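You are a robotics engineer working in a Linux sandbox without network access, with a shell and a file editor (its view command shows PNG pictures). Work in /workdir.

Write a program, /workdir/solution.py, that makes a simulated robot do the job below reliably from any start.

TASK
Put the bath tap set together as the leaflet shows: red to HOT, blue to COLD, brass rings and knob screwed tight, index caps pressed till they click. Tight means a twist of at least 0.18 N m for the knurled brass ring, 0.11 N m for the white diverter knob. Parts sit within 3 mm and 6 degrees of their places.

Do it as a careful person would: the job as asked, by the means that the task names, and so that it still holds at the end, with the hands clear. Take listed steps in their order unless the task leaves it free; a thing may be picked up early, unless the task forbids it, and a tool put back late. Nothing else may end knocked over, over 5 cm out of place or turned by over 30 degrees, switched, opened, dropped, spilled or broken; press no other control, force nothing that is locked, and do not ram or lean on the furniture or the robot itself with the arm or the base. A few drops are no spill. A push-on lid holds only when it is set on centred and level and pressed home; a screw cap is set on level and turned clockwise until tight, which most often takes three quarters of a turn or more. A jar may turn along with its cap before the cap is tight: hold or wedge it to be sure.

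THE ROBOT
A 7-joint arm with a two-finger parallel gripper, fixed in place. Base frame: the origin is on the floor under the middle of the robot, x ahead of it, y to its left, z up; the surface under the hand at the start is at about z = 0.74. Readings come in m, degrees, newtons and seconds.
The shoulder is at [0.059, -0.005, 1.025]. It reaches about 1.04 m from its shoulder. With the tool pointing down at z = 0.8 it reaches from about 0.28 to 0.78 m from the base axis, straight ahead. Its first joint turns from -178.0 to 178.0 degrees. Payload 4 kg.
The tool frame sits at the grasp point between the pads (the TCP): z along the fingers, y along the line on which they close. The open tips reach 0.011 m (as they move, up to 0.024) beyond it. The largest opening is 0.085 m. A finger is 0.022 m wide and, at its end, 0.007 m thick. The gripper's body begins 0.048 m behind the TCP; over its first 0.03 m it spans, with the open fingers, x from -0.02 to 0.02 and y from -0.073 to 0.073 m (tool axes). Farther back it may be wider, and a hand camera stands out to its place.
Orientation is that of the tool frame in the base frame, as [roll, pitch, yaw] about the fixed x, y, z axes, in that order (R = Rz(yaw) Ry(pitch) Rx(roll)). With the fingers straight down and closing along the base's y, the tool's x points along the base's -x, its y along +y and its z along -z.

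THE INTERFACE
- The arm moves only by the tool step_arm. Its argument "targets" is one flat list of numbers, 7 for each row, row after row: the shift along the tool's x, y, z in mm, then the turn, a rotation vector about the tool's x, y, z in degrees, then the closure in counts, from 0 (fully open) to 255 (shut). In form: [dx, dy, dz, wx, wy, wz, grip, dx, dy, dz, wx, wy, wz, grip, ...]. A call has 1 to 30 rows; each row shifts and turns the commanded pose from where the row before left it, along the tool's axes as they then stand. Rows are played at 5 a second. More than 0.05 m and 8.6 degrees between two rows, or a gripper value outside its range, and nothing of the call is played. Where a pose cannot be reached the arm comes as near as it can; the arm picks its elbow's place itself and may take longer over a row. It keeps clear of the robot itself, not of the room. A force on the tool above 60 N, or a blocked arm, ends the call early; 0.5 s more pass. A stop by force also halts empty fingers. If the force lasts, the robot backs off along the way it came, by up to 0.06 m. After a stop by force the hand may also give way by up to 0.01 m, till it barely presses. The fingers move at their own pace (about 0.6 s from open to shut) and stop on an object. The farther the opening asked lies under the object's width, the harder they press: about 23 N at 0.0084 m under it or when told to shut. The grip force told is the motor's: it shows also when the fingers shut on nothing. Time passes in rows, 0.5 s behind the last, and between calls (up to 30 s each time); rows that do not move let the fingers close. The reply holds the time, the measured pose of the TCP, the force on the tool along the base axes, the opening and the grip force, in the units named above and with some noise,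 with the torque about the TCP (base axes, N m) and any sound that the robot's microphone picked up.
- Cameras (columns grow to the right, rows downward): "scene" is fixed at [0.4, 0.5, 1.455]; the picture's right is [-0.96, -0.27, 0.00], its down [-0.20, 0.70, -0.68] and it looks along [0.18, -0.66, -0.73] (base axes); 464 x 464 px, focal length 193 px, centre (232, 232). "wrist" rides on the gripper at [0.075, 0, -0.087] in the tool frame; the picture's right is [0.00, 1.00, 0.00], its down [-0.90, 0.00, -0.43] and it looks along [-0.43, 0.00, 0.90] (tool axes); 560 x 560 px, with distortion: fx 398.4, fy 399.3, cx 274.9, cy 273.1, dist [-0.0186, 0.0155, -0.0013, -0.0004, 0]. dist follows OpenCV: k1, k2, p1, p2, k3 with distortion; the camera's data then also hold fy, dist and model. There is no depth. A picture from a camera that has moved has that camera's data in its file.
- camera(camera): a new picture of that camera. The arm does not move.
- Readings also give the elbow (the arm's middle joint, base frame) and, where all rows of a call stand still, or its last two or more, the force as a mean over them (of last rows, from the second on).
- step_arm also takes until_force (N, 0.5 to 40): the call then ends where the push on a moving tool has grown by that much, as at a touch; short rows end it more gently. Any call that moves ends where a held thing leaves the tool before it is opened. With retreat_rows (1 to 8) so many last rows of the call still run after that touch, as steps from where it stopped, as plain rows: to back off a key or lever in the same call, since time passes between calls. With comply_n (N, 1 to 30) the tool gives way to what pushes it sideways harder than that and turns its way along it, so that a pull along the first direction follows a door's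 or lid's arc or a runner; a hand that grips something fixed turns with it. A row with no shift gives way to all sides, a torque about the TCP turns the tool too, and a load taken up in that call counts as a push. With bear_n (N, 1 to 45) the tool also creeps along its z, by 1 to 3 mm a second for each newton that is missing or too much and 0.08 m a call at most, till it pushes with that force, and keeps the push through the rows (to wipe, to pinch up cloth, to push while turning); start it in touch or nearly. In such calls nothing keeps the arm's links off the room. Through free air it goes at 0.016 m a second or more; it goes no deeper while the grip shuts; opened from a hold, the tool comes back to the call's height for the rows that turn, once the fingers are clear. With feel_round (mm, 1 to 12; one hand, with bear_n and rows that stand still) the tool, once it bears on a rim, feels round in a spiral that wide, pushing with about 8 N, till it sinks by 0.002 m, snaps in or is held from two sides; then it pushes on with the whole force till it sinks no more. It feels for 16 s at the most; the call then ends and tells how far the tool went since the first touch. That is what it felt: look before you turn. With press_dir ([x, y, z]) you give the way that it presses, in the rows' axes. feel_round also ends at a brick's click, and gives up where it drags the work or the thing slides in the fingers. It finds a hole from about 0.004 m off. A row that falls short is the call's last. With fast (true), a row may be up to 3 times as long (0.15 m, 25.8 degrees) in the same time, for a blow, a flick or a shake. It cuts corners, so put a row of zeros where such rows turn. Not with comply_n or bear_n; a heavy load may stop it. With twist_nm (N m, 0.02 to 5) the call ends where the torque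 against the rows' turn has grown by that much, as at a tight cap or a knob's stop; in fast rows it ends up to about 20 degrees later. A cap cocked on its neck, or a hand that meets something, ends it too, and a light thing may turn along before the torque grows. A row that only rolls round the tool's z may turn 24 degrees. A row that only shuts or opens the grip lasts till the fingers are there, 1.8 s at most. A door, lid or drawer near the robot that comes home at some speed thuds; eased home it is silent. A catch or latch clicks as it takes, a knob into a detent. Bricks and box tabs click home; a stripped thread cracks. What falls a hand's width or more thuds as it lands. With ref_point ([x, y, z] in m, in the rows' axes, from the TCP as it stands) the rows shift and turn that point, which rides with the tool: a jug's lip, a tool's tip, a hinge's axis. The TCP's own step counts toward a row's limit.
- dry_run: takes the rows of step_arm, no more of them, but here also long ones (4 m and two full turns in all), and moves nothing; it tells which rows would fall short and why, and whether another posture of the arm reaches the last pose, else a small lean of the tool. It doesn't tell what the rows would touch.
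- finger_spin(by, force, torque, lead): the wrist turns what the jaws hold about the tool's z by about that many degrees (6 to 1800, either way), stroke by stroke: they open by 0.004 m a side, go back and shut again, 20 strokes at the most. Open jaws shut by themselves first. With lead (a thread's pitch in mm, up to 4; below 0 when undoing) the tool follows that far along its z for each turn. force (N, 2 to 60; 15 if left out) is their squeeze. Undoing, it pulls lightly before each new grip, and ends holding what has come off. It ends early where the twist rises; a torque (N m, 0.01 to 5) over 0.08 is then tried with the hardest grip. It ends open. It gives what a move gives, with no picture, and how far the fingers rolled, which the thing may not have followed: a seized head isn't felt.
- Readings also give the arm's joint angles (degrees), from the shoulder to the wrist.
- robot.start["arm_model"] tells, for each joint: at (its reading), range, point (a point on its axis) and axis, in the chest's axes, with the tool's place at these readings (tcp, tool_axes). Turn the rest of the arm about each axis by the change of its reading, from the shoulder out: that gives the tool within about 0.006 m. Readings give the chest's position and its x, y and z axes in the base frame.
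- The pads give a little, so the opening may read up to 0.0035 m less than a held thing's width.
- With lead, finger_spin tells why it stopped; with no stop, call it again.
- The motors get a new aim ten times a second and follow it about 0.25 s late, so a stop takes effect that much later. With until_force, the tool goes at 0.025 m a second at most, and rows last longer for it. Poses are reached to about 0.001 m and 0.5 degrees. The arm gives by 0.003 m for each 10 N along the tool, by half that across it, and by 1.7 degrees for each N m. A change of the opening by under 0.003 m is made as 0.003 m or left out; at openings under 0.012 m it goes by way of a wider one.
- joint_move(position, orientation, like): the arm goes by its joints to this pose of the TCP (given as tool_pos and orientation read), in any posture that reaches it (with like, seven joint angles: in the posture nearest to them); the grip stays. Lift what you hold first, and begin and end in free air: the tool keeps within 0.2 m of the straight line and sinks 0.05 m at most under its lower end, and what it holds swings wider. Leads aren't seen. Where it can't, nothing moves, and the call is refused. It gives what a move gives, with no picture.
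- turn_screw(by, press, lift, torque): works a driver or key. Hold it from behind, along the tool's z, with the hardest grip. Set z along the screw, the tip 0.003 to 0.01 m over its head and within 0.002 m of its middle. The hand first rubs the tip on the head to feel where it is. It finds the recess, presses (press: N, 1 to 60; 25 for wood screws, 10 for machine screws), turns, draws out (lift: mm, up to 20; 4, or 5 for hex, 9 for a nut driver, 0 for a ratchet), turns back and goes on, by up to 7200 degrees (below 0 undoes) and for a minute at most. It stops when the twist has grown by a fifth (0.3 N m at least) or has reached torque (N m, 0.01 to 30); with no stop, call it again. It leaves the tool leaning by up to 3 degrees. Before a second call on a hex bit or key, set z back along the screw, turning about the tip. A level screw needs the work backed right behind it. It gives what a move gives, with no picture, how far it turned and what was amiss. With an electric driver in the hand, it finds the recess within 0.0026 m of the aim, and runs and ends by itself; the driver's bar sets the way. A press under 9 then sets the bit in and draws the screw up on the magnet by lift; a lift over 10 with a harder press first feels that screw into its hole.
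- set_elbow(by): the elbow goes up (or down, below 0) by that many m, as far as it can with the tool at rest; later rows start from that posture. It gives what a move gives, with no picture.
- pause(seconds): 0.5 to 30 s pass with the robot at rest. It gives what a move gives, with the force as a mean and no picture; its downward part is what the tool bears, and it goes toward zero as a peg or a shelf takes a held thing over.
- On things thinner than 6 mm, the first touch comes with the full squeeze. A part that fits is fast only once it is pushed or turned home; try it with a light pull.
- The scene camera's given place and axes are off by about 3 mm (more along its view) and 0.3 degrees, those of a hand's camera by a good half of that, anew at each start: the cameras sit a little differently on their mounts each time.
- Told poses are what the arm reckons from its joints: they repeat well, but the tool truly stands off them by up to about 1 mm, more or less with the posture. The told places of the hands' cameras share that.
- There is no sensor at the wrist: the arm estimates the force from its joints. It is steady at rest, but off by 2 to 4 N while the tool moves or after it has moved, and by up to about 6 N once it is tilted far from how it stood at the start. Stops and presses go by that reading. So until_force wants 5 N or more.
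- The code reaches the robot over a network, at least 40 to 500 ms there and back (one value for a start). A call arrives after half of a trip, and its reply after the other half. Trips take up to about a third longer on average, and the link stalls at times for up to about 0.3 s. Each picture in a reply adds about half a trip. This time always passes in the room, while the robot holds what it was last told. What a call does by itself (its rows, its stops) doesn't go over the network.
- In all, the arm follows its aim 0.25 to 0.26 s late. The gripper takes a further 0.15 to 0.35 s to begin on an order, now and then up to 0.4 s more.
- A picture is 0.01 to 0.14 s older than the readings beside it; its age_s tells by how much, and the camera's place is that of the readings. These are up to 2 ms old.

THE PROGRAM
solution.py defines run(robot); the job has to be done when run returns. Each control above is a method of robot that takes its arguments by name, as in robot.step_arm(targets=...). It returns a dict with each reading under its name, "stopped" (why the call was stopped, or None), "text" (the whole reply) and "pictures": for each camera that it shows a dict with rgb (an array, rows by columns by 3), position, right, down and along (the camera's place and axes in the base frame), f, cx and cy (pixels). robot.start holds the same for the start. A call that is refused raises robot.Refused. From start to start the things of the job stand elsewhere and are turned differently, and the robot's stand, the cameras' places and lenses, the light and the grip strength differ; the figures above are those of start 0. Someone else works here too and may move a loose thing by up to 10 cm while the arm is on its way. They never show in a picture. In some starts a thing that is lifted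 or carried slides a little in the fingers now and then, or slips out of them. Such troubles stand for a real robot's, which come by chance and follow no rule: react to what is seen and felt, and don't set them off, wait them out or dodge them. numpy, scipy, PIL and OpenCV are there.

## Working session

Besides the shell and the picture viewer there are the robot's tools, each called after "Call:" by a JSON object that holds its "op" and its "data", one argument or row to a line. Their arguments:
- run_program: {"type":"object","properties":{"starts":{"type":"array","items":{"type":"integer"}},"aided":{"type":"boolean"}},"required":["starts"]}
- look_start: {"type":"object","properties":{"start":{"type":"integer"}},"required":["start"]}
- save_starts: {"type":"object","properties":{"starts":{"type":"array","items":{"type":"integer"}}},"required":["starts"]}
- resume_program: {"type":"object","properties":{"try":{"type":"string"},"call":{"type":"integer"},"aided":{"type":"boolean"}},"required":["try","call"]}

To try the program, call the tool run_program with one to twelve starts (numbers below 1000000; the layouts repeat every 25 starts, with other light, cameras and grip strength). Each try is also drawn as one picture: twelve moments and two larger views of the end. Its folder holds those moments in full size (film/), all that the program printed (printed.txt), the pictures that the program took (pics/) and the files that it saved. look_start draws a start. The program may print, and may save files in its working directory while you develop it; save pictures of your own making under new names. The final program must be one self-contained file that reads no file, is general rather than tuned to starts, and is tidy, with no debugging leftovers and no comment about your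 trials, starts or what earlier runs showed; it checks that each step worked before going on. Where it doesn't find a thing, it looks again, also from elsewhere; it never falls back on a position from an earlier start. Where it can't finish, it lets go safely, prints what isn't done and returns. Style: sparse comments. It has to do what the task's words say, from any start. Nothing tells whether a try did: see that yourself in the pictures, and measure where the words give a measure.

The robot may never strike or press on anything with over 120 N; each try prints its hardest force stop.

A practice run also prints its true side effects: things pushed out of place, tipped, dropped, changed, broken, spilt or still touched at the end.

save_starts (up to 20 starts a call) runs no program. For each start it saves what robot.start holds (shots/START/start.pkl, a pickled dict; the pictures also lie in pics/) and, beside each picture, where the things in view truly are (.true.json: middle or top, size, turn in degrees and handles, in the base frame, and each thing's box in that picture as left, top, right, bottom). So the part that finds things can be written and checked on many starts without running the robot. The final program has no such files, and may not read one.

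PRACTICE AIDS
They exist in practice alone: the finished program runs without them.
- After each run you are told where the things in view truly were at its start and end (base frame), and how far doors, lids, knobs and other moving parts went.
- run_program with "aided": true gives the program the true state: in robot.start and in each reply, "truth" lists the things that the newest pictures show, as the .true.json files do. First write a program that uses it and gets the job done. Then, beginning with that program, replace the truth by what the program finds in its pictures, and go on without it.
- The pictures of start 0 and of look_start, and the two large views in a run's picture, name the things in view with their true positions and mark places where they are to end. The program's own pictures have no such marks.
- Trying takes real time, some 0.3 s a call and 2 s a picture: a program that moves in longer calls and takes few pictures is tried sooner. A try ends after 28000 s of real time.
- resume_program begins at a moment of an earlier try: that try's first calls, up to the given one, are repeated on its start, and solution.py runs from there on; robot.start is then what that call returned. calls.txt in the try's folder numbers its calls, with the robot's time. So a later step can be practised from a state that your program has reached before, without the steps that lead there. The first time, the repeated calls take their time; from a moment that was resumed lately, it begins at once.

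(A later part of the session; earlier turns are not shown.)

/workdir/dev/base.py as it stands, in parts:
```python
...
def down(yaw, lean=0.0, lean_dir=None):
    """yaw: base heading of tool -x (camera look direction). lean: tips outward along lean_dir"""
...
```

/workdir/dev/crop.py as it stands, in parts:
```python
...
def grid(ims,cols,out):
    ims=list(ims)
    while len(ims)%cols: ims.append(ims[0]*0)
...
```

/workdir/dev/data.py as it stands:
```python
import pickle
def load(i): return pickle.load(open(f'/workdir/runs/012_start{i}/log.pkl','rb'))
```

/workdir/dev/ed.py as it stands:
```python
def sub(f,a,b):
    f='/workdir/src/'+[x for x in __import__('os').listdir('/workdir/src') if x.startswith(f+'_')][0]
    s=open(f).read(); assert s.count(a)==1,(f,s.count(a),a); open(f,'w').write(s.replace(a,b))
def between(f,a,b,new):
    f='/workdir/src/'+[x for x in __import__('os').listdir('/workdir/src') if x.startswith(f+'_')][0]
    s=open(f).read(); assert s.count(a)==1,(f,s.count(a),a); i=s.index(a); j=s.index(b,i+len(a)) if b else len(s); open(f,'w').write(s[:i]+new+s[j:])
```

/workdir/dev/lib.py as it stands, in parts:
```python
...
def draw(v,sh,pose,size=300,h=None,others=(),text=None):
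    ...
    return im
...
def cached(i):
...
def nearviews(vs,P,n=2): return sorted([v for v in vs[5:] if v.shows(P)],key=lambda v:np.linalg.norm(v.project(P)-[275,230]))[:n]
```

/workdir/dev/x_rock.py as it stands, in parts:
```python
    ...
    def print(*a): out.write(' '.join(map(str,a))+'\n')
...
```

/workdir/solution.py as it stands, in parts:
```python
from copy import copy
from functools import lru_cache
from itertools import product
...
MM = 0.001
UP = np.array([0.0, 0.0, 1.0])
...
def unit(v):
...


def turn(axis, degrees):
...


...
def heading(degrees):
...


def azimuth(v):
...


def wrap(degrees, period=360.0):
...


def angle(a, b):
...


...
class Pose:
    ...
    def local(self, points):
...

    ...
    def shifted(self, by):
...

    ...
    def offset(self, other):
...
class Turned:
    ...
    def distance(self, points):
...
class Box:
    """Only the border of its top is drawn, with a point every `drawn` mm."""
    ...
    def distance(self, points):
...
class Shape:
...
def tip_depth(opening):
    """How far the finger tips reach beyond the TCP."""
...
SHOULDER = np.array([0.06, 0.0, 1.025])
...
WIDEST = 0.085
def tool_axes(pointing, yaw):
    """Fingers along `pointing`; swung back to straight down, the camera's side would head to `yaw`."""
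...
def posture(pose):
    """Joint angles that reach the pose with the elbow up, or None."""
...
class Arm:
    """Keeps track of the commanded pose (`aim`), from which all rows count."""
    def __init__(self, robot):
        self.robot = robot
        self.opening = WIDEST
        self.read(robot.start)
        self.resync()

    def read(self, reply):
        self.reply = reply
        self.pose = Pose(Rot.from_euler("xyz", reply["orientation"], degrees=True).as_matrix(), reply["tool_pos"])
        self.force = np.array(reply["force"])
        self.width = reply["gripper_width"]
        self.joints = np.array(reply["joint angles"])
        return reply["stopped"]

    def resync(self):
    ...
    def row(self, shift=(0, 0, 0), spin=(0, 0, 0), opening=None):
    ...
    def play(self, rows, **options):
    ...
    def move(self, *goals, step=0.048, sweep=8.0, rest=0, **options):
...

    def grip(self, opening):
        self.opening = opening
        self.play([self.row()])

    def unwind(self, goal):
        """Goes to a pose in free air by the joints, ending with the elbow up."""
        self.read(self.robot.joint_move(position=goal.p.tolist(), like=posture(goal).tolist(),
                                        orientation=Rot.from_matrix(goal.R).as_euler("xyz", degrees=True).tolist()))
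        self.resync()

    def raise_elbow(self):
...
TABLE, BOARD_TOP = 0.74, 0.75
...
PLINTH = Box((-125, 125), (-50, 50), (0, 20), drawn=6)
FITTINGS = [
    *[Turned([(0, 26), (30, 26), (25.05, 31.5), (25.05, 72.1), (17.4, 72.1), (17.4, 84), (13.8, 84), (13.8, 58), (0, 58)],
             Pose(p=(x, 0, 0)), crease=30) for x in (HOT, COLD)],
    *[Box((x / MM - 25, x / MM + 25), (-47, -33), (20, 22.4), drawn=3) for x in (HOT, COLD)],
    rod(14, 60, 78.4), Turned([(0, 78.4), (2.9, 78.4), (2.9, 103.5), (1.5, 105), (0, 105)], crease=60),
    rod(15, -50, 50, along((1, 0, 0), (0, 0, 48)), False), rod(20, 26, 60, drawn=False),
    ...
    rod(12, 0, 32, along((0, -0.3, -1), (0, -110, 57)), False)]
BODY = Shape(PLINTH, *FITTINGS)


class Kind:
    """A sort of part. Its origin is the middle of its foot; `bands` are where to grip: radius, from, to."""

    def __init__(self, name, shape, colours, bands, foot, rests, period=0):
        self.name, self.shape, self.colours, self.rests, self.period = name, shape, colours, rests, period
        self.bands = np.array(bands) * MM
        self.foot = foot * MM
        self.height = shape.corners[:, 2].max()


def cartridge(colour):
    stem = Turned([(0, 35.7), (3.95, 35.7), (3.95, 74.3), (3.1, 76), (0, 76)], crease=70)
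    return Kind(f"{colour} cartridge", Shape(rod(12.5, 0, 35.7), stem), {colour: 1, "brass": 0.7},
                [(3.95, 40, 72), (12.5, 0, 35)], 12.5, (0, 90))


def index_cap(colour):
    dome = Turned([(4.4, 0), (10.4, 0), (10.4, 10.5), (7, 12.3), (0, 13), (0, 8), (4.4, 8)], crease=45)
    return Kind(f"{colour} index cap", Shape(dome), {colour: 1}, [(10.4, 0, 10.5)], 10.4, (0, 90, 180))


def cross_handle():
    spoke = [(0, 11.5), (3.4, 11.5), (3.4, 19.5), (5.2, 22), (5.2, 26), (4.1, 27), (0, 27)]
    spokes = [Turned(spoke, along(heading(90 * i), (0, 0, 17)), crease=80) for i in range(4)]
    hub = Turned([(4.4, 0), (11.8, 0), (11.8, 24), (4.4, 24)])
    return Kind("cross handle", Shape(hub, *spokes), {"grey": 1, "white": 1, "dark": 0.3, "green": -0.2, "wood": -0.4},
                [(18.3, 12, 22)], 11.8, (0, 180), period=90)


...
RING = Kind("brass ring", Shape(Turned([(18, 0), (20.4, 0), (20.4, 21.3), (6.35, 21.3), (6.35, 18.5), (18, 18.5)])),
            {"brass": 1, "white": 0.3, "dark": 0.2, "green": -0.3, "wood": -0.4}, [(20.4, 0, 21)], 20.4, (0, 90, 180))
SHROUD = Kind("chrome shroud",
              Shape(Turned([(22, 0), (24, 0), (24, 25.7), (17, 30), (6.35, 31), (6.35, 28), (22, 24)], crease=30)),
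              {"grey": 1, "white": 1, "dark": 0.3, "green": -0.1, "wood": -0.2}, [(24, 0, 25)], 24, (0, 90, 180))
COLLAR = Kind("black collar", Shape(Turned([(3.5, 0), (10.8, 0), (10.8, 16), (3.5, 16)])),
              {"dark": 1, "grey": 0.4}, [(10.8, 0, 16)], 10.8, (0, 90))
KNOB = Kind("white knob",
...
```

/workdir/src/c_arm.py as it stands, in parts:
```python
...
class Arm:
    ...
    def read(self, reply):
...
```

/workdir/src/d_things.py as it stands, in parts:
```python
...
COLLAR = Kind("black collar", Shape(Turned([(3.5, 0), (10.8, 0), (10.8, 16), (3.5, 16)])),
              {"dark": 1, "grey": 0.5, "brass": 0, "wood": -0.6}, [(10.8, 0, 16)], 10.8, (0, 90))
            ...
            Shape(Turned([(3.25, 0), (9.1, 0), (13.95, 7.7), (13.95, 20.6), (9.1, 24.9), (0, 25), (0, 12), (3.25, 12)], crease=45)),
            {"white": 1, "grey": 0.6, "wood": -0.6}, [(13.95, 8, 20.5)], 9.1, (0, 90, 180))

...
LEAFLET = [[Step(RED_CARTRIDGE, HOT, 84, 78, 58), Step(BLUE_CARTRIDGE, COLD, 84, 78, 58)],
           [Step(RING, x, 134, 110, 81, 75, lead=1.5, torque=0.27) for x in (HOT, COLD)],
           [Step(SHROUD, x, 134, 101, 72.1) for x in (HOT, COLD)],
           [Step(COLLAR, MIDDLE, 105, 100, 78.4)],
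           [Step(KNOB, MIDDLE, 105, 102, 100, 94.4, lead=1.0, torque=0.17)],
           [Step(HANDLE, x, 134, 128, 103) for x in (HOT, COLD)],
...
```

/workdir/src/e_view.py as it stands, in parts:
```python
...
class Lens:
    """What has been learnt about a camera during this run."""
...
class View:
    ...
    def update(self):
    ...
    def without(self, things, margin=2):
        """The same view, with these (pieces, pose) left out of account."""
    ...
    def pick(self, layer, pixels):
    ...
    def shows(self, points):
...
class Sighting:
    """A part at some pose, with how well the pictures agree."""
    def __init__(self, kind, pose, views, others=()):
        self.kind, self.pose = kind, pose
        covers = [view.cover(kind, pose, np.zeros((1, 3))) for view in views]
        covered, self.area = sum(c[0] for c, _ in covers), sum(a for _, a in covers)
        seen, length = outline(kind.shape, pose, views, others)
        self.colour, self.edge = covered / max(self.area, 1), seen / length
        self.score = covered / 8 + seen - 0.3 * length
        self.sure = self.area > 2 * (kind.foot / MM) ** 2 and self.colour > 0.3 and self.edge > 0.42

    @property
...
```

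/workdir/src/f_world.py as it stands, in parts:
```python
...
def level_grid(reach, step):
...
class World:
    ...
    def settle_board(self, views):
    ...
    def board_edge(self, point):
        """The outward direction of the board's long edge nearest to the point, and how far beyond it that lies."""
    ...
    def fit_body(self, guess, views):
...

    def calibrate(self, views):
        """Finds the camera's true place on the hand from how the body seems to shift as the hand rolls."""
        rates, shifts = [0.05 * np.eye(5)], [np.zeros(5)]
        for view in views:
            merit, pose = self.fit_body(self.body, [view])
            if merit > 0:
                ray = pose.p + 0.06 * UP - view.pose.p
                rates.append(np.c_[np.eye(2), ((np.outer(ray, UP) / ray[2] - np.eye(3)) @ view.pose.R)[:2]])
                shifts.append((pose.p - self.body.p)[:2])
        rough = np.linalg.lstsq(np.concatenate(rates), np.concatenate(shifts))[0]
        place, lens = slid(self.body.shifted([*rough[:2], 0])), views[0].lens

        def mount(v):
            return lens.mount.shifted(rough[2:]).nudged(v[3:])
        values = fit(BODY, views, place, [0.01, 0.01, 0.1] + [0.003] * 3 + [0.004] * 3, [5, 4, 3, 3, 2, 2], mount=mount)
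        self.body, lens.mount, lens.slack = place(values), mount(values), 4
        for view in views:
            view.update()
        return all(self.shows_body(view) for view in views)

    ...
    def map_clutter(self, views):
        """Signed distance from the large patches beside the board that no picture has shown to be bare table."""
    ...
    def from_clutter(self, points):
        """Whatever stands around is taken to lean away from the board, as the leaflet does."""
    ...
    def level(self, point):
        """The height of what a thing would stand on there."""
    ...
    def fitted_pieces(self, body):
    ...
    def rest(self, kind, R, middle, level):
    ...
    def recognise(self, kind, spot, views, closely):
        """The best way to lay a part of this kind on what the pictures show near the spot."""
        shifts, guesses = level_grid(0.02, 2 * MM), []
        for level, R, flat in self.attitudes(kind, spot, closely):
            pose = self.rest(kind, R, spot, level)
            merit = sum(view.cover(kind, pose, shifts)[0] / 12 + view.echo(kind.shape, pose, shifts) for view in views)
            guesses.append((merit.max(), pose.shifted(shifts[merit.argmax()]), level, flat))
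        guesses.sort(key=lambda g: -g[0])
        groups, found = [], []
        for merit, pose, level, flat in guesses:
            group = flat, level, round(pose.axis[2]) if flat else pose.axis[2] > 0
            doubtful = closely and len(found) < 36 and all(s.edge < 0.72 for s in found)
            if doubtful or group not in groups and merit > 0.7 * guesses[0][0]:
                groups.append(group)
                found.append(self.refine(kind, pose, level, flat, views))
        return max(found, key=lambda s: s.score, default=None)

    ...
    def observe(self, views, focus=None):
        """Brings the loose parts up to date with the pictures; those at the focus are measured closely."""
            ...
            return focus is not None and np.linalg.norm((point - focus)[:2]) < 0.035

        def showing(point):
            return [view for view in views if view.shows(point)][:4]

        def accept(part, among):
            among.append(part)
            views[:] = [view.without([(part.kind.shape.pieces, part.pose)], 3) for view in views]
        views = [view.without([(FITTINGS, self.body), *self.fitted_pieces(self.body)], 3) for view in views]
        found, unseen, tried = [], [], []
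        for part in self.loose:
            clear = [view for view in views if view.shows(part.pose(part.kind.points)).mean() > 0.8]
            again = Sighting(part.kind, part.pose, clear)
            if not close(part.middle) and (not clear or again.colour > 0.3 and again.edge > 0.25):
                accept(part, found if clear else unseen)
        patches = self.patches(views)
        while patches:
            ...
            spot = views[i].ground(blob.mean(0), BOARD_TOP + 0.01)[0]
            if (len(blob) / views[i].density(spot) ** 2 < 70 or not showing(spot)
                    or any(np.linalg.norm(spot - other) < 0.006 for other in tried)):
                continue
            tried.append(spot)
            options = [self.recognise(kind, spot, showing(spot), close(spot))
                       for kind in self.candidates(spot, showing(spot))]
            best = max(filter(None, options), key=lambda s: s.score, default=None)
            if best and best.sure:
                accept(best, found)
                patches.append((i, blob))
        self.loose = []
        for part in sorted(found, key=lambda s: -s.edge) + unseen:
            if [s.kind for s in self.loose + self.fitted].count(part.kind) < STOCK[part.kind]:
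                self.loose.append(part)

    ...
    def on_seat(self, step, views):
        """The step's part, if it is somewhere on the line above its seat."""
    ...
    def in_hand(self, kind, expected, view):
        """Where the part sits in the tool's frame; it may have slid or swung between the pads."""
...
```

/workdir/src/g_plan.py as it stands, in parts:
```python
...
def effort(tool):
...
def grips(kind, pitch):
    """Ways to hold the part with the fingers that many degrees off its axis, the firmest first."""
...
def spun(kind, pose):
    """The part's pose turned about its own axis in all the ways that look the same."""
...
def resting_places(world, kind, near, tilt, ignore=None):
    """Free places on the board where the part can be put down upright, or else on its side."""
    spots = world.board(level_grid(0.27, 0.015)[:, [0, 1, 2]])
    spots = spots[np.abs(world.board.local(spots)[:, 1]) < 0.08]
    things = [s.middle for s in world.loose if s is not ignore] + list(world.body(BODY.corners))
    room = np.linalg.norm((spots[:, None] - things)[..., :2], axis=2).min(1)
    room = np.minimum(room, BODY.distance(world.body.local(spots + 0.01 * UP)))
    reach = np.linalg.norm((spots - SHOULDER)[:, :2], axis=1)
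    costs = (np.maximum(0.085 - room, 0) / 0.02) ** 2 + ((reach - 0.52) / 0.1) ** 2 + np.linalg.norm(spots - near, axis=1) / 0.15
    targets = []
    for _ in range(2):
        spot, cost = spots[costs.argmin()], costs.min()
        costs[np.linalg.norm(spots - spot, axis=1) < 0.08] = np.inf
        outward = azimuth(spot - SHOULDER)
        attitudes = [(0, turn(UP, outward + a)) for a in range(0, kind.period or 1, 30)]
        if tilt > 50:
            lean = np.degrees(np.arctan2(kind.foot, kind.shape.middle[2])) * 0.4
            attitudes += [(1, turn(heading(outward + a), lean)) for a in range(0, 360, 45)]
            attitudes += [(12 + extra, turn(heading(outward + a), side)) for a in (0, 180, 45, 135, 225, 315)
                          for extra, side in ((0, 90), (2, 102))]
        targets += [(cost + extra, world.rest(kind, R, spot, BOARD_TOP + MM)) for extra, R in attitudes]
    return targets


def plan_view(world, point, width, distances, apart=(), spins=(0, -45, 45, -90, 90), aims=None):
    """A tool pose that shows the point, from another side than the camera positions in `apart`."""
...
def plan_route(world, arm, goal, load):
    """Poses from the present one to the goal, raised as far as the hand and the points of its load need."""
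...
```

View /workdir/v/a.png

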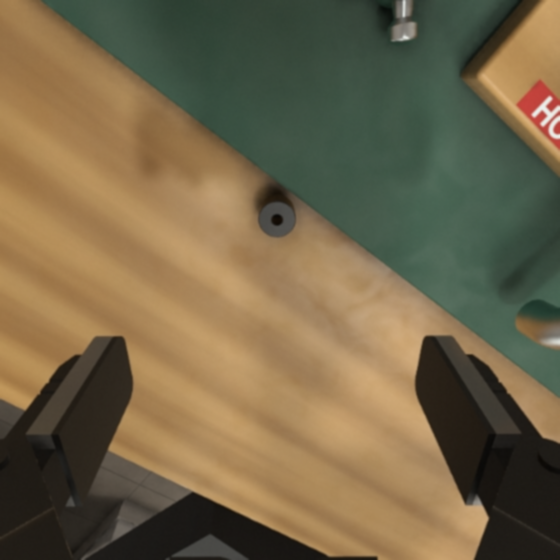

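```bash
cd /workdir && cat > dev/t2.py <<'EOF'
exec(open('/workdir/dev/lib.py').read())
d,vs,W=cached(8); W.observe(vs[:5]); ims=[]
for t in d['truth']:
    if t['name'] in K and t['tilt']>2:
        P=np.array(t['centre']); nv=nearviews(vs,P); W.observe(nv,P)
        s=[s for s in W.loose if s.kind is COLLAR][0]; print(s.middle,s.colour,s.edge,s.area,s.tilt,W.from_clutter(s.middle))
        ims+=[draw(v,s.kind.shape,s.pose,250,h=70) for v in nv]
grid(ims,2,'v/a.png')
EOF
python3 dev/t2.py
```

```text
[0.63  0.421 0.758] 0.9045996592844975 0.5061359784421899 244.65393603780205 0.0 0.11590699851512909
```

View /workdir/v/a.png

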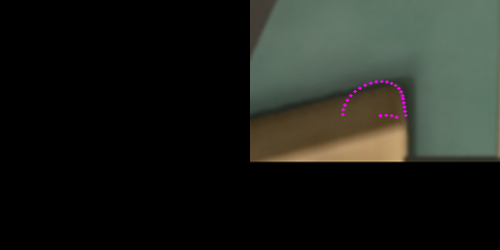

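```bash
cd /workdir && python3 - <<'EOF'
exec(open('dev/ed.py').read())
sub('d','BODY = Shape(PLINTH, *FITTINGS)\n','''BODY = Shape(PLINTH, *FITTINGS)
PLINTH_SIDES = [Box(x, y, (0, 21)) for s in (-1, 1) for x, y in (((-125, 125), (48 * s, 50 * s)), ((123 * s, 125 * s), (-50, 50)))]
''')
sub('f','views = [view.without([(FITTINGS, self.body), *self.fitted_pieces(self.body)], 3) for view in views]','views = [view.without([(FITTINGS + PLINTH_SIDES, self.body), *self.fitted_pieces(self.body)]) for view in views]')
sub('e','''        self.sure = self.area > 2 * (kind.foot / MM) ** 2 and self.colour > 0.3 and self.edge > 0.42
''','''        self.in_view = max([view.shows(pose(kind.points)).mean() for view in views], default=0)
''')
sub('e','covered, self.area = sum','covered, area = sum')
sub('e','covered / max(self.area, 1)','covered / max(area, 1)')
sub('f','''            if best and best.sure:
''','''            if (best and best.in_view > 0.6 and best.colour > 0.3 and best.edge > 0.42
                    and BODY.distance(self.body.local(best.pose(best.kind.points))).min() > -4 * MM):
''')
sub('g','world.board(level_grid(0.27, 0.015)[:, [0, 1, 2]])','world.board(level_grid(0.27, 0.015))')
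sub('c','''        self.joints = np.array(reply["joint angles"])
''','''        self.joints = np.array(reply["joint angles"])
        self.clicks += any("heard" in line and ("snap" in line or "click" in line) for line in reply["text"].splitlines())
''')
sub('c','''        self.opening = WIDEST
''','''        self.opening, self.clicks = WIDEST, 0
''')
sub('c','''    def grip(self''','''    def settle(self, goal, **options):
        """Moves to the goal and takes out what is left of the error."""
        stopped = self.move(goal, rest=1, **options)
        for _ in range(2):
            miss = self.pose.offset(goal)
            if stopped or np.linalg.norm(miss[:2]) < 0.3 * MM and np.linalg.norm(miss[3:]) < 0.01:
                break
            self.resync()
            stopped = self.move(goal, rest=1, **options)
        return stopped

    def bear(self, force, direction, rows=8, **options):
        """Pushes that way with that force, and stays pressed on."""
        stopped = self.play([self.row()] * rows, bear_n=force, press_dir=(direction @ self.pose.R).tolist(), **options)
        self.aim, self.settled = self.pose.shifted(direction * 0.3 * MM * force), 1
        return stopped

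    def grip(self''')
EOF
cat > src/h_job.py <<'EOF'
# ---------------------------------------------------------------- the job

class GiveUp(Exception):
    pass


class Job:
    def __init__(self, robot):
        self.robot, self.arm, self.lens = robot, Arm(robot), Lens()
        self.world = None
        self.kind = self.held = None
        self.done = []

    # -- moving and looking

    def holding(self):
        """Whether the part is still between the fingers. If not, it is expected below them."""
        if self.kind and self.arm.width < self.width - 4.5 * MM:
            self.let_go(self.world.rest(self.kind, np.eye(3), self.arm.pose.p, self.world.level(self.arm.pose.p)))
        return self.kind is not None

    def let_go(self, lands=None):
        if lands:
            self.world.loose.insert(0, Sighting(self.kind, lands, []))
        self.kind = self.held = None
        self.arm.grip(min(self.width + PLAY, WIDEST))

    def travel(self, goal):
        arm = self.arm
        for attempt in range(3):
            load = self.held(self.kind.points) if self.kind else np.zeros((0, 3))
            if attempt == 2:
                arm.move(arm.pose.shifted(max(0.98 - arm.pose.p[2], 0) * UP))
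                self.unwind(goal.shifted(max(0.98 - goal.p[2], 0) * UP))
            arm.move(*plan_route(self.world, arm, goal, load), rest=1)
            if self.kind and not self.holding():
                return False
            arm.raise_elbow()
            miss = arm.pose.offset(goal)
            if np.linalg.norm(miss[:3]) < 5 * MM and np.linalg.norm(miss[3:]) < 0.05:
                return True
        return False

    def unwind(self, goal):
        try:
            if posture(goal) is not None:
                self.arm.unwind(goal)
        except self.robot.Refused:
            pass

    def rise(self, by, direction=UP):
        self.arm.move(self.arm.aim.shifted(by * direction), step=0.02)

    def picture(self):
        return View(self.robot.camera(camera="wrist")["pictures"]["wrist"], self.lens, self.arm.pose, self.arm.width)

    def look(self, point, distances, apart=(), **options):
        """A picture of the point, with the part in the hand left out."""
        if not self.kind:
            self.arm.opening = WIDEST
        pose = plan_view(self.world, point, self.width if self.kind else WIDEST, distances, apart, **options)
        if pose:
            self.travel(pose)
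        view = self.picture()
        return view.without([(self.kind.shape.pieces, view.tool @ self.held)], 12) if self.kind else view

    def inspect(self, point, apart=()):
        """Close pictures of the point from two sides."""
        first = self.look(point, (0.21, 0.25, 0.3), apart)
        return [first, self.look(point, (0.21, 0.25, 0.3), [*apart, first.pose.p])]

    def overview(self, point):
        return self.look(point, (0.44, 0.5), spins=(0,), aims=[(20, 0)])

    # -- finding things

    def find_board(self):
        for facing in (None, 0, 70, -70):
            if facing is not None:
                self.unwind(Pose(tool_axes(-UP, facing), heading(facing) * 0.4 + 1.15 * UP))
            board = find_board(View(self.robot.camera(camera="scene")["pictures"]["scene"], Lens()))
            if board:
                return board
        raise GiveUp("the green board was not found")

    def survey(self):
        world = self.world = World(self.find_board())
        facing = azimuth(world.board.p)
        self.unwind(Pose(tool_axes(-UP, facing), heading(facing) * 0.45 + 1.1 * UP))
        views = [self.overview(world.board([x, 0, 0])) for x in np.linspace(-0.34, 0.34, 5)]
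        world.settle_board(views)
        if not world.find_body(views):
            self.find_body()
        world.map_clutter(views)
        for _ in range(3):
            middle = world.body([0, 0, 0.05])
            rolled = [self.look(middle, (0.25, 0.29, 0.33), spins=(spin, 0.8 * spin), aims=[(14, 0), (20, 0)])
                      for spin in (125, 60, 0, -60, -125)]
            if world.find_body(rolled[-1:]) and world.calibrate(rolled):
                break
            self.find_body()
        else:
            raise GiveUp("the tap body could not be measured")
        for view in views:
            view.update()
        world.settle_board(views)
        world.map_clutter(views + rolled)
        world.observe(views)

    def find_body(self):
        world = self.world
        places = [world.board([x, y, 0]) for y in (0, -0.15, 0.15) for x in (0, -0.2, 0.2)]
        for place in ([world.body.p] if world.body else []) + places:
            if world.find_body([self.overview(place)]):
                return
        raise GiveUp("the tap body was not found")

    def search(self, kind, near):
        """Looks over the board, the body and the table round them until a part of that kind shows."""
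        world = self.world

        def nearest_first(places):
            return sorted(places, key=lambda place: np.linalg.norm(place - near))
        board = [world.board([x, 0, 0]) for x in np.linspace(-0.34, 0.34, 5)]
        table = [world.board([x, y, 0]) for x in np.linspace(-0.5, 0.5, 6) for y in (-0.22, 0.22)]
        looks = [partial(self.overview, place) for place in [near * [1, 1, 0] + BOARD_TOP * UP] + nearest_first(board)]
        looks += [partial(self.look, world.body([x, y, 0.02]), (0.25, 0.3), spins=(spin,))
                  for x, y, spin in ((0.05, 0, 90), (0, -0.06, 0), (-0.05, 0, -90))]
        looks += [partial(self.overview, place) for place in nearest_first(table) if 0.25 < np.hypot(*place[:2]) < 1.1]
        for look in looks:
            view = look()
            world.find_body([view])
            world.map_clutter([view])
            world.observe([view])
            if any(part.kind is kind for part in world.loose):
                return
        raise GiveUp(f"no {kind.name} was found")

    def locate(self, step):
        """A loose part for the step, measured just now."""
        world, tried = self.world, []
        seat = near = world.body([step.x, 0, 0])
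        for _ in range(8):
            if not any(part.kind is step.kind for part in world.loose):
                self.search(step.kind, near)
            near = min((p.middle for p in world.loose if p.kind is step.kind), key=lambda p: np.linalg.norm(p - seat))
            views = self.inspect(near, [eye for point, eye in tried if np.linalg.norm(point - near) < 0.02][-2:])
            tried += [(near, view.pose.p) for view in views]
            world.observe(views, near)
            for part in world.loose:
                if part.kind is step.kind and np.linalg.norm(part.middle - near) < 0.025 and part.edge > 0.5:
                    if all(Sighting(part.kind, part.pose, [view]).edge > 0.35 for view in views):
                        return part
        raise GiveUp(f"the {step.name} could not be measured")

    def check(self, step):
        """The step's part as two pictures show it on the body, in the body's frame, or None."""
        world, apart = self.world, []
        for _ in range(2):
            views = self.inspect(world.body([step.x, 0, step.home]) + step.kind.shape.high[2] * UP, apart)
            stack = [(step.kind.shape.pieces, world.body @ Pose(p=(step.x, 0, step.home)))]
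            if not world.track_body([view.without(stack) for view in views]):
                self.find_body()
                continue
            seen = world.on_seat(step, views)
            if seen:
                return world.body.inv @ seen.pose
            apart = [view.pose.p for view in views]

    # -- picking and placing

    def grasp(self, kind, tool, width, held):
        """Comes down on a part from a little way back and shuts the fingers on it."""
        arm = self.arm
        arm.opening = self.width = min(width + PLAY, WIDEST)
        if not self.travel(tool.shifted(-0.045 * tool.axis)):
            return False
        arm.move(tool.shifted(-4 * MM * tool.axis), until_force=8)
        if np.linalg.norm(arm.pose.p - tool.p) < 6 * MM:
            arm.settle(tool, until_force=8)
        if np.linalg.norm(arm.pose.p - tool.p) < 2.5 * MM:
            arm.grip(max(width - 0.01, 0))
            if abs(arm.width - width + MM) < 3.5 * MM:
                shift = (tool.p - arm.pose.p) @ tool.R
                self.kind, self.held, self.width = kind, held.shifted(shift * [1, 0, 1]), width
                return True
            arm.grip(self.width)
        self.rise(0.045, -tool.axis)
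        return False

    def put_down(self, target):
        """Sets the held part down at a free place."""
        tool = target @ self.held.inv
        if self.travel(tool.shifted(0.025 * UP)):
            self.arm.move(tool, until_force=6)
        if self.holding():
            self.let_go(self.arm.pose @ self.held)
        self.rise(0.04)

    def fetch(self, step):
        """Ends with a part held so that it can go on the body, after standing it up elsewhere if need be."""
        world = self.world
        for _ in range(10):
            part = self.locate(step)
            plan = direct = plan_move(world, part, [(0, world.body @ Pose(p=(step.x, 0, step.rest)))], 20)
            if not direct or direct.cost > 4:
                places = resting_places(world, part.kind, part.middle, part.tilt, part)
                plan = plan_move(world, part, places, limit=direct.cost - 2 if direct else 80) or direct
            if not plan:
                raise GiveUp(f"the hand can't get at the {step.name}")
            if self.grasp(part.kind, plan.pick, plan.width, plan.held):
                world.loose.remove(part)
                self.rise(0.02, -plan.pick.axis)
                if self.holding() and plan is direct:
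                    return plan.target
                if self.holding():
                    self.put_down(plan.target)
        raise GiveUp(f"the {step.name} could not be picked up")

    def lay_aside(self):
        """Puts the held part back on the board the way it is held."""
        world, now = self.world, self.arm.pose @ self.held
        spot = resting_places(world, self.kind, now.p, 0)[0][1].p
        self.put_down(world.rest(self.kind, now.R, spot, BOARD_TOP + MM))

    def take_aim(self, step, spin):
        """From beside the seat, measures the part in the hand and its guide. Gives the guide's frame, or None."""
        world = self.world
        for _ in range(4):
            hover = world.body @ Pose(spin, (step.x, 0, step.top + 0.018)) @ self.held.inv
            if not self.travel(hover.shifted(-unit(hover.R[:, 0] * [1, 1, 0]) * (self.kind.foot + 0.012))):
                return None
            view = self.picture()
            held = world.in_hand(self.kind, self.held, view)
            if held is None:
                return None
            self.held = held
            view = view.without([(self.kind.shape.pieces, view.tool @ held)], 5)
            before = world.body([step.x, 0, 0])
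            if not (world.track_body([view]) or world.find_body([view])):
                self.find_body()
                if not self.holding():
                    return None
            elif np.linalg.norm(world.body([step.x, 0, 0]) - before) < 0.01:
                return world.guide(step, view)

    def lower(self, step, guide, spin):
        """Slides the held part down its guide, feeling for the way where it catches. True once it is down."""
        arm, world = self.arm, self.world
        axis = guide if step.kind.follows_stem else world.body @ Pose(p=(step.x, 0, 0))

        def tool(frame, height):
            return Pose(axis.R @ spin, frame([0, 0, height])) @ self.held.inv

        def height():
            return world.body.local((arm.pose @ self.held).p)[2]
        above = tool(guide, step.top + 5 * MM).shifted(guide([0, 0, step.top]) - guide([0, 0, step.top]))
        arm.move(above.shifted(0.012 * UP))
        arm.settle(above)
        path = [(step.threaded, tool(guide, step.threaded)), (step.rest + 7 * MM, tool(axis, step.rest + 7 * MM)),
                (step.rest, tool(axis, step.rest - 1.5 * MM))]
        path = [(z, pose) for z, pose in path if z <= step.threaded]
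        stuck = np.inf
        while self.holding():
            arm.move(*[pose for z, pose in path if z < height() - 2 * MM] or [path[-1][1]], step=4 * MM, until_force=7)
            if self.holding() and height() > step.rest + 1.5 * MM:
                if height() > stuck - MM:
                    return False
                stuck = height()
                arm.bear(14, -axis.axis, 4, feel_round=4 if height() > step.threaded else 2)
                arm.resync()
                aside = arm.pose.p - tool(guide if height() > step.rest + 7 * MM else axis, height()).p
                path = [(z, pose.shifted(aside)) for z, pose in path]
            if self.holding() and height() < step.rest + 1.5 * MM:
                if step.kind.push:
                    arm.bear(step.kind.push, -axis.axis, 6)
                return True
        return True

    def set_on(self, step, spin):
        """Puts the held part on its seat and lets go. False where it was lost on the way or is laid aside."""
        for _ in range(4):
            guide = self.take_aim(step, spin)
            if guide is None:
                break
            if self.lower(step, guide, spin):
                self.back_off()
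                return True
            self.rise(step.top + 0.018 - self.world.body.local((self.arm.pose @ self.held).p)[2], self.world.body.axis)
        if self.holding():
            self.lay_aside()
        return False

    def back_off(self):
        """Eases off, opens the fingers and lifts them clear of the stems."""
        arm = self.arm
        if np.linalg.norm(arm.aim.p - arm.pose.p) > 1.5 * MM:
            arm.move(arm.pose)
        if self.kind:
            self.let_go()
        clear = self.world.body.p[2] + 0.175 - arm.pose.p[2]
        self.rise(max(clear, 0.025), self.world.body.axis)

    # -- making things fast

    def regrip(self, step, pose):
        """The tool's pose for a straight grip on a part that sits on the body, with that grip."""
        kind, options = step.kind, []
        for part, grip in product(spun(kind, self.world.body @ Pose(turn(UP, azimuth(pose.R[:, 0])), pose.p)), grips(kind, 0)):
            tips = grip.pose([0, 0, tip_depth(grip.width)])[2]
            if tips > kind.tips - 0.8 * MM and abs(grip.pose.p[0]) < MM:
                options.append((effort(part @ grip.pose) + tips / MM, part @ grip.pose, grip))
        return min(options, key=lambda option: option[0])[1:]

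    def screw(self, step, pose):
        """Turns the part on until it is tight. True where the twist has risen to the torque that is wanted."""
        arm, body = self.arm, self.world.body
        upright = Pose(p=(*pose.p[:2], pose.p[2]))
        tool, grip = self.regrip(step, upright)
        arm.opening = grip.width + PLAY
        if not self.travel(tool.shifted(0.05 * body.axis)):
            return False
        tight, turned = False, 0
        while not tight and turned < 360 * ((step.rest - step.home) / MM / step.lead + 3):
            sunk = min(turned / 360 * step.lead * MM, max(pose.p[2] - step.home, 0))
            arm.settle(tool.shifted(-sunk * body.axis), until_force=10)
            stopped = arm.spin(by=720, force=20, torque=step.torque, lead=step.lead)
            turned += 720
            tight = "torque asked" in (stopped or "")
            if stopped and not tight:
                break
        self.back_off()
        return tight

    def unscrew(self, step, pose):
        """Frees a part that has gone on askew."""
        tool, grip = self.regrip(step, pose)
        self.arm.opening = grip.width + PLAY
        if self.travel(tool.shifted(0.05 * self.world.body.axis)):
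            self.arm.settle(tool, until_force=10)
            self.arm.spin(by=-360, force=20, lead=-step.lead)
            self.arm.grip(grip.width + PLAY)
            self.back_off()

    def reseat(self, step, pose):
        """Takes hold of a part that sits too high or turned, squares it and pushes it down."""
        body = self.world.body
        tool, grip = self.regrip(step, pose)
        if self.grasp(step.kind, tool, grip.width, grip.pose.inv):
            twist = wrap(azimuth(pose.R[:, 0]), step.kind.period) if step.kind.period else 0
            self.arm.move(Pose(turn(body.axis, -twist) @ tool.R, tool.p))
            if pose.p[2] > step.rest + MM:
                self.arm.bear(25, -body.axis, 4, feel_round=3)
                self.arm.resync()
            self.back_off()

    def press(self, step, pose):
        """Presses on the part's top with the shut fingers until it clicks."""
        arm, world = self.arm, self.world
        top = world.body(pose.p + step.kind.shape.high[2] * UP)
        outward, beyond = world.board_edge(top)
        rocks = beyond > 0.015
        yaws = [azimuth(outward), azimuth(-outward)] if rocks else [azimuth(top - SHOULDER)]
        top = top + (4 * MM * rocks) * outward + tip_depth(0) * world.body.axis
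        tool = min((Pose(tool_axes(-world.body.axis, yaw), top) for yaw in yaws), key=effort)
        arm.opening = 0
        clicks = arm.clicks
        if self.travel(tool.shifted(0.035 * UP)):
            arm.settle(tool.shifted(3 * MM * UP))
            arm.move(tool.shifted(-2 * MM * UP), step=2 * MM, until_force=6)
            for force in (18, 28, 37, 45):
                if arm.clicks == clicks:
                    arm.bear(force, tool.axis)
            if arm.clicks == clicks:
                arm.move(arm.aim.shifted(2.5 * MM * tool.axis), step=0.5 * MM, rest=2)
            self.rise(0.05)
        return arm.clicks > clicks

    def make_fast(self, step, pose, clicks):
        """Brings a part that is on its guide home, checking each time. Gives its pose, or None if it has come off."""
        fast = False
        for _ in range(6):
            high = pose.p[2] - step.home
            square = not step.kind.period or abs(wrap(azimuth(pose.R[:, 0]), step.kind.period)) < 3
            if pose.p[2] > step.rest + 1.8 * MM or not square:
                self.reseat(step, pose)
            elif step.lead and fast and high > 2 * MM:
                self.unscrew(step, pose)
                fast = False
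            elif step.lead and not fast:
                fast = self.screw(step, pose)
            elif not step.lead and step.home < step.rest and self.arm.clicks == clicks:
                self.press(step, pose)
            else:
                return pose
            pose = self.check(step)
            if pose is None:
                return None
        raise GiveUp(f"the {step.name} won't go home")

    def fit_part(self, step):
        world = self.world
        for _ in range(8):
            target = self.fetch(step)
            clicks = self.arm.clicks
            self.set_on(step, turn(UP, azimuth((world.body.inv @ target).R[:, 0])))
            over_seat = np.linalg.norm(world.body.local(self.arm.pose.p)[:2] - (step.x, 0)) < 0.06
            pose = self.check(step) if over_seat else None
            pose = pose and self.make_fast(step, pose, clicks)
            if pose:
                world.loose = [s for s in world.loose if s.edge > 0 or s.kind is not step.kind]
                world.fitted.append(Fitted(step, step.kind, pose))
                return
        raise GiveUp(f"the {step.name} could not be put on")

    def assemble(self):
        self.survey()
        for steps in LEAFLET:
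            for step in sorted(steps, key=lambda s: self.world.board_edge(self.world.body([s.x, 0, 0]))[1] > 0):
                self.fit_part(step)
                self.done.append(step)

    def finish(self):
        if self.holding():
            self.lay_aside()
        self.rise(max(1.0 - self.arm.pose.p[2], 0.02))


def run(robot):
    job = Job(robot)
    try:
        job.assemble()
    except (GiveUp, robot.Refused) as trouble:
        missing = [step.name for steps in LEAFLET for step in steps if step not in job.done]
        print(f"Stopped: {trouble}. Not done: {', '.join(missing)}.")
    job.finish()
EOF
python3 - <<'EOF'
exec(open('dev/ed.py').read())
sub('a','from functools import lru_cache','from functools import lru_cache, partial')
sub('h','''        above = tool(guide, step.top + 5 * MM).shifted(guide([0, 0, step.top]) - guide([0, 0, step.top]))
''','''        above = tool(guide, step.top + 5 * MM)
''')
sub('h','''        upright = Pose(p=(*pose.p[:2], pose.p[2]))
        tool, grip = self.regrip(step, upright)''','''        tool, grip = self.regrip(step, pose)''')
sub('c','''    def unwind(''','''    def spin(self, **options):
        stopped = self.read(self.robot.finger_spin(**options))
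        self.resync()
        return stopped

    def unwind(''')
sub('f','''    def calibrate(''','''    def track_body(self, views):
        merit, pose = self.fit_body(self.body, views)
        if merit > 0:
            self.body = pose
        return merit > 0

    def calibrate(''')
sub('d','''    """A sort of part. Its origin is the middle of its foot; `bands` are where to grip: radius, from, to."""

    def __init__(self, name, shape, colours, bands, foot, rests, period=0):
        self.name, self.shape, self.colours, self.rests, self.period = name, shape, colours, rests, period
        self.bands = np.array(bands) * MM
        self.foot = foot * MM
''','''    """A sort of part. Its origin is the middle of its foot, which has the radius `foot`.

    `bands` are where to grip it (radius, from, to) and `tips` how high the finger tips stay once it is on the body.
    It can lie at the tilts in `rests`, looks the same every `period` degrees and is seated with `push` newtons."""

    def __init__(self, name, shape, colours, bands, foot, tips, rests=(0, 90, 180), period=0, push=0, follows_stem=False):
        self.name, self.shape, self.colours, self.rests = name, shape, colours, rests
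        self.period, self.push, self.follows_stem = period, push, follows_stem
        self.bands, self.foot, self.tips = np.array(bands) * MM, foot * MM, tips * MM
''')
sub('d','12.5, (0, 90))','12.5, 42, (0, 90), push=16)')
sub('d','10.4, (0, 90, 180))','10.4, 3, follows_stem=True)')
sub('d','11.8, (0, 180), period=90)','11.8, 9, (0, 180), period=90, push=8, follows_stem=True)')
sub('d','20.4, (0, 90, 180))','20.4, 8)')
sub('d','24, (0, 90, 180))','24, 8, push=8)')
sub('d','10.8, (0, 90))','10.8, 4, (0, 90), push=8)')
sub('d','9.1, (0, 90, 180))','9.1, 6)')
EOF
cat > dev/trace.py <<'EOF'


# ======== development trace
import time, pickle, traceback
OUT = open('out.txt', 'w', 1); SHOTS = []; JOB = [None]; DEPTH = [0]; TRUTH = {}
np.set_printoptions(precision=1, suppress=True, linewidth=200, floatmode='fixed')
def log(*a): OUT.write('%6.1f %s' % (JOB[0].arm.reply['time_s'] if JOB[0] and hasattr(JOB[0], 'arm') else 0, ' ' * DEPTH[0]) + ' '.join(map(str, a)) + '\n')
def show(x):
    if isinstance(x, Plan): return 'plan c%.1f pitch %.0f tip %.1f lean %.0f tilt %.0f' % (x.cost, angle(x.held.axis, -UP), x.held.local([0, 0, tip_depth(x.width)])[2] * 1000, angle(x.pick.axis, -UP), angle(x.target.axis, UP))
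    if isinstance(x, Sighting): return '%s %s tilt %.0f c%.2f e%.2f' % (x.kind.name, x.middle * 1000, x.tilt, x.colour, x.edge)
    if isinstance(x, Pose): return '%s t%.1f y%.1f' % (x.p * 1000, angle(x.axis, UP), azimuth(x.R[:, 0]))
    if isinstance(x, (Step, Kind)): return x.name
    if isinstance(x, (bool, np.bool_, str, type(None))): return str(x)
    return '.'
def hook(cls, name, enter=False, extra=None):
    old = getattr(cls, name)
    def new(self, *a, **k):
        if enter: log('>' + name, *[show(x) for x in a[:1]])
        DEPTH[0] += enter
        try: r = old(self, *a, **k)
        finally: DEPTH[0] -= enter
        e = extra(self, a, r) if extra else ''
        if e is not None: log(name, show(r), e)
        return r
    setattr(cls, name, new)
for n in ('fit_part', 'search', 'find_body', 'lay_aside', 'reseat', 'unscrew', 'put_down'): hook(Job, n, True, lambda s, a, r: None)
hook(Job, 'survey', False, lambda s, a, r: 'mount %s body %s loose %d' % (s.lens.mount.offset(Pose()) * ([1e3] * 3 + [57] * 3), show(s.world.body), len(s.world.loose)))
for n in ('locate', 'check', 'screw', 'press'): hook(Job, n)
hook(Job, 'grasp', False, lambda s, a, r: 'w %.1f miss %s' % (s.arm.width * 1000, (s.arm.pose.p - a[1].p) * 1000))
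hook(Job, 'lower', False, lambda s, a, r: s.held and 'foot %s rest %.1f F %s' % ((s.world.body.local((s.arm.pose @ s.held).p) - [a[0].x, 0, 0]) * 1000, a[0].rest * 1000, s.arm.force))
hook(Job, 'travel', False, lambda s, a, r: None if r else 'miss %s j %s' % (s.arm.pose.offset(a[0]) * ([1e3] * 3 + [57] * 3), s.arm.joints))
hook(Job, 'unwind', False, lambda s, a, r: s.arm.joints)
hook(World, 'calibrate'); hook(World, 'find_body', False, lambda s, a, r: show(s.body))
hook(World, 'track_body', False, lambda s, a, r: None if r else '')
hook(World, 'on_seat', False, lambda s, a, r: None if r and r.edge > 0.6 else '')
hook(World, 'in_hand', False, lambda s, a, r: r and 'change %s' % (r.offset(a[1]) * ([1e3] * 3 + [57] * 3)))
hook(World, 'guide', False, lambda s, a, r: 'tip %s body %s' % ((s.body.local(r([0, 0, a[0].top])) - [a[0].x, 0, 0])[:2] * 1000, show(s.body)))
_pm = plan_move
def plan_move(*a, **k):
    r = _pm(*a, **k); log(show(r)); return r
_read = Arm.read
def read(self, reply):
    r = _read(self, reply)
    odd = [l for l in reply['text'].splitlines() if any(w in l for w in ('heard', 'short', 'felt', 'rolled'))]
    if r or odd: log('  !', (r or '')[:90], '|'.join(odd)[:150], 'z %.1f' % (self.pose.p[2] * 1000), 'F', self.force)
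    return r
Arm.read = read
_pic = Job.picture
def picture(self):
    v = _pic(self); w = self.world
    SHOTS.append(dict(t=self.arm.reply['time_s'], tool=(v.tool.R, v.tool.p), w=v.opening, told=(v.told.R, v.told.p), scale=v.scale, centre=v.centre, dist=v.dist,
        mount=(self.lens.mount.R, self.lens.mount.p), gain=self.lens.gain, board=(w.board.R, w.board.p), body=w.body and (w.body.R, w.body.p), bare=np.packbits(w.bare),
        held=self.kind and (self.kind.name, self.held.R, self.held.p), fitted=[(s.step.name, s.pose.R, s.pose.p) for s in w.fitted],
        loose=[(s.kind.name, s.pose.R, s.pose.p) for s in w.loose]))
    return v
Job.picture = picture
_init = Job.__init__
def init(self, robot): JOB[0] = self; _init(self, robot)
Job.__init__ = init
_run = run
def run(robot):
    try: _run(robot)
    except Exception: log(traceback.format_exc()); raise
    finally: log('end cpu %.0f' % time.process_time()); pickle.dump(SHOTS, open('shots.pkl', 'wb'))
EOF
cat > dev/build.sh <<'EOF'
#!/bin/bash
# build.sh [extra files]
cd /workdir; python3 - "$@" <<'EOP'
import sys,glob
open('solution.py','w').write('\n\n'.join(open(f).read() for f in sorted(glob.glob('src/*.py')))+''.join(open(f).read() for f in sys.argv[1:]))
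EOP
python3 -m py_compile solution.py && wc -l solution.py; python3 -m pyflakes solution.py 2>/dev/null | head; git add -A src dev >/dev/null 2>&1; git -c user.name=a -c user.email=a@b commit -qm wip >/dev/null 2>&1; true
EOF
chmod +x dev/build.sh; echo 'LEAFLET[1:] = []' > dev/only.py; dev/build.sh dev/trace.py dev/only.py
```

```text
1717 solution.py
```

Call:
{"op": "run_program", "data": {
  "starts": [0]
}}

```text
start 0: the program ran to its end; ended at 162 s after 71 calls; force stops 0; side effects: none; picture: runs/015_start0/film.png
truly, at the start (base frame, m): bath tap body middle [0.611, 0.013, 0.802], turned -103.0 degrees; red tap cartridge middle [0.748, 0.165, 0.788], turned -36.0 degrees; chrome shroud middle [0.542, 0.239, 0.763], turned -54.0 degrees; cross handle middle [0.651, 0.189, 0.762], turned -58.0 degrees; blue tap cartridge middle [0.691, -0.163, 0.788], turned 108.0 degrees; chrome shroud middle [0.546, -0.276, 0.765], turned -41.0 degrees; cross handle middle [0.57, -0.201, 0.762], turned -109.0 degrees; black diverter collar middle [0.474, 0.009, 0.748], turned 70.0 degrees; knurled brass ring middle [0.786, 0.247, 0.761], turned 60.0 degrees; red index cap middle [0.587, 0.326, 0.756], turned 4.0 degrees; knurled brass ring middle [0.645, -0.26, 0.761], turned -131.0 degrees; blue index cap middle [0.468, -0.171, 0.756], turned 146.0 degrees; white diverter knob middle [0.501, -0.136, 0.762], turned -103.0 degrees; folded pyjama top middle [0.513, -0.441, 0.771], turned -102.0 degrees; folded pyjama top middle [0.524, -0.439, 0.75], turned -104.0 degrees
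truly, at the end (base frame, m): bath tap body middle [0.612, 0.013, 0.802], turned -103.0 degrees; red tap cartridge middle [0.667, 0.077, 0.846], turned -42.0 degrees; chrome shroud middle [0.542, 0.239, 0.763], turned -54.0 degrees; cross handle middle [0.651, 0.189, 0.762], turned -58.0 degrees; blue tap cartridge middle [0.635, -0.069, 0.846], turned 116.0 degrees; chrome shroud middle [0.546, -0.276, 0.765], turned -41.0 degrees; cross handle middle [0.57, -0.201, 0.762], turned -109.0 degrees; black diverter collar middle [0.474, 0.009, 0.748], turned 70.0 degrees; knurled brass ring middle [0.786, 0.247, 0.761], turned 60.0 degrees; red index cap middle [0.587, 0.326, 0.756], turned 4.0 degrees; knurled brass ring middle [0.645, -0.26, 0.761], turned -131.0 degrees; blue index cap middle [0.468, -0.171, 0.756], turned 146.0 degrees; white diverter knob middle [0.501, -0.136, 0.762], turned -103.0 degrees; green work board middle [0.621, 0.011, 0.745], turned -103.0 degrees; tap leaflet middle [0.907, -0.008, 0.873], turned -102.0 degrees
```

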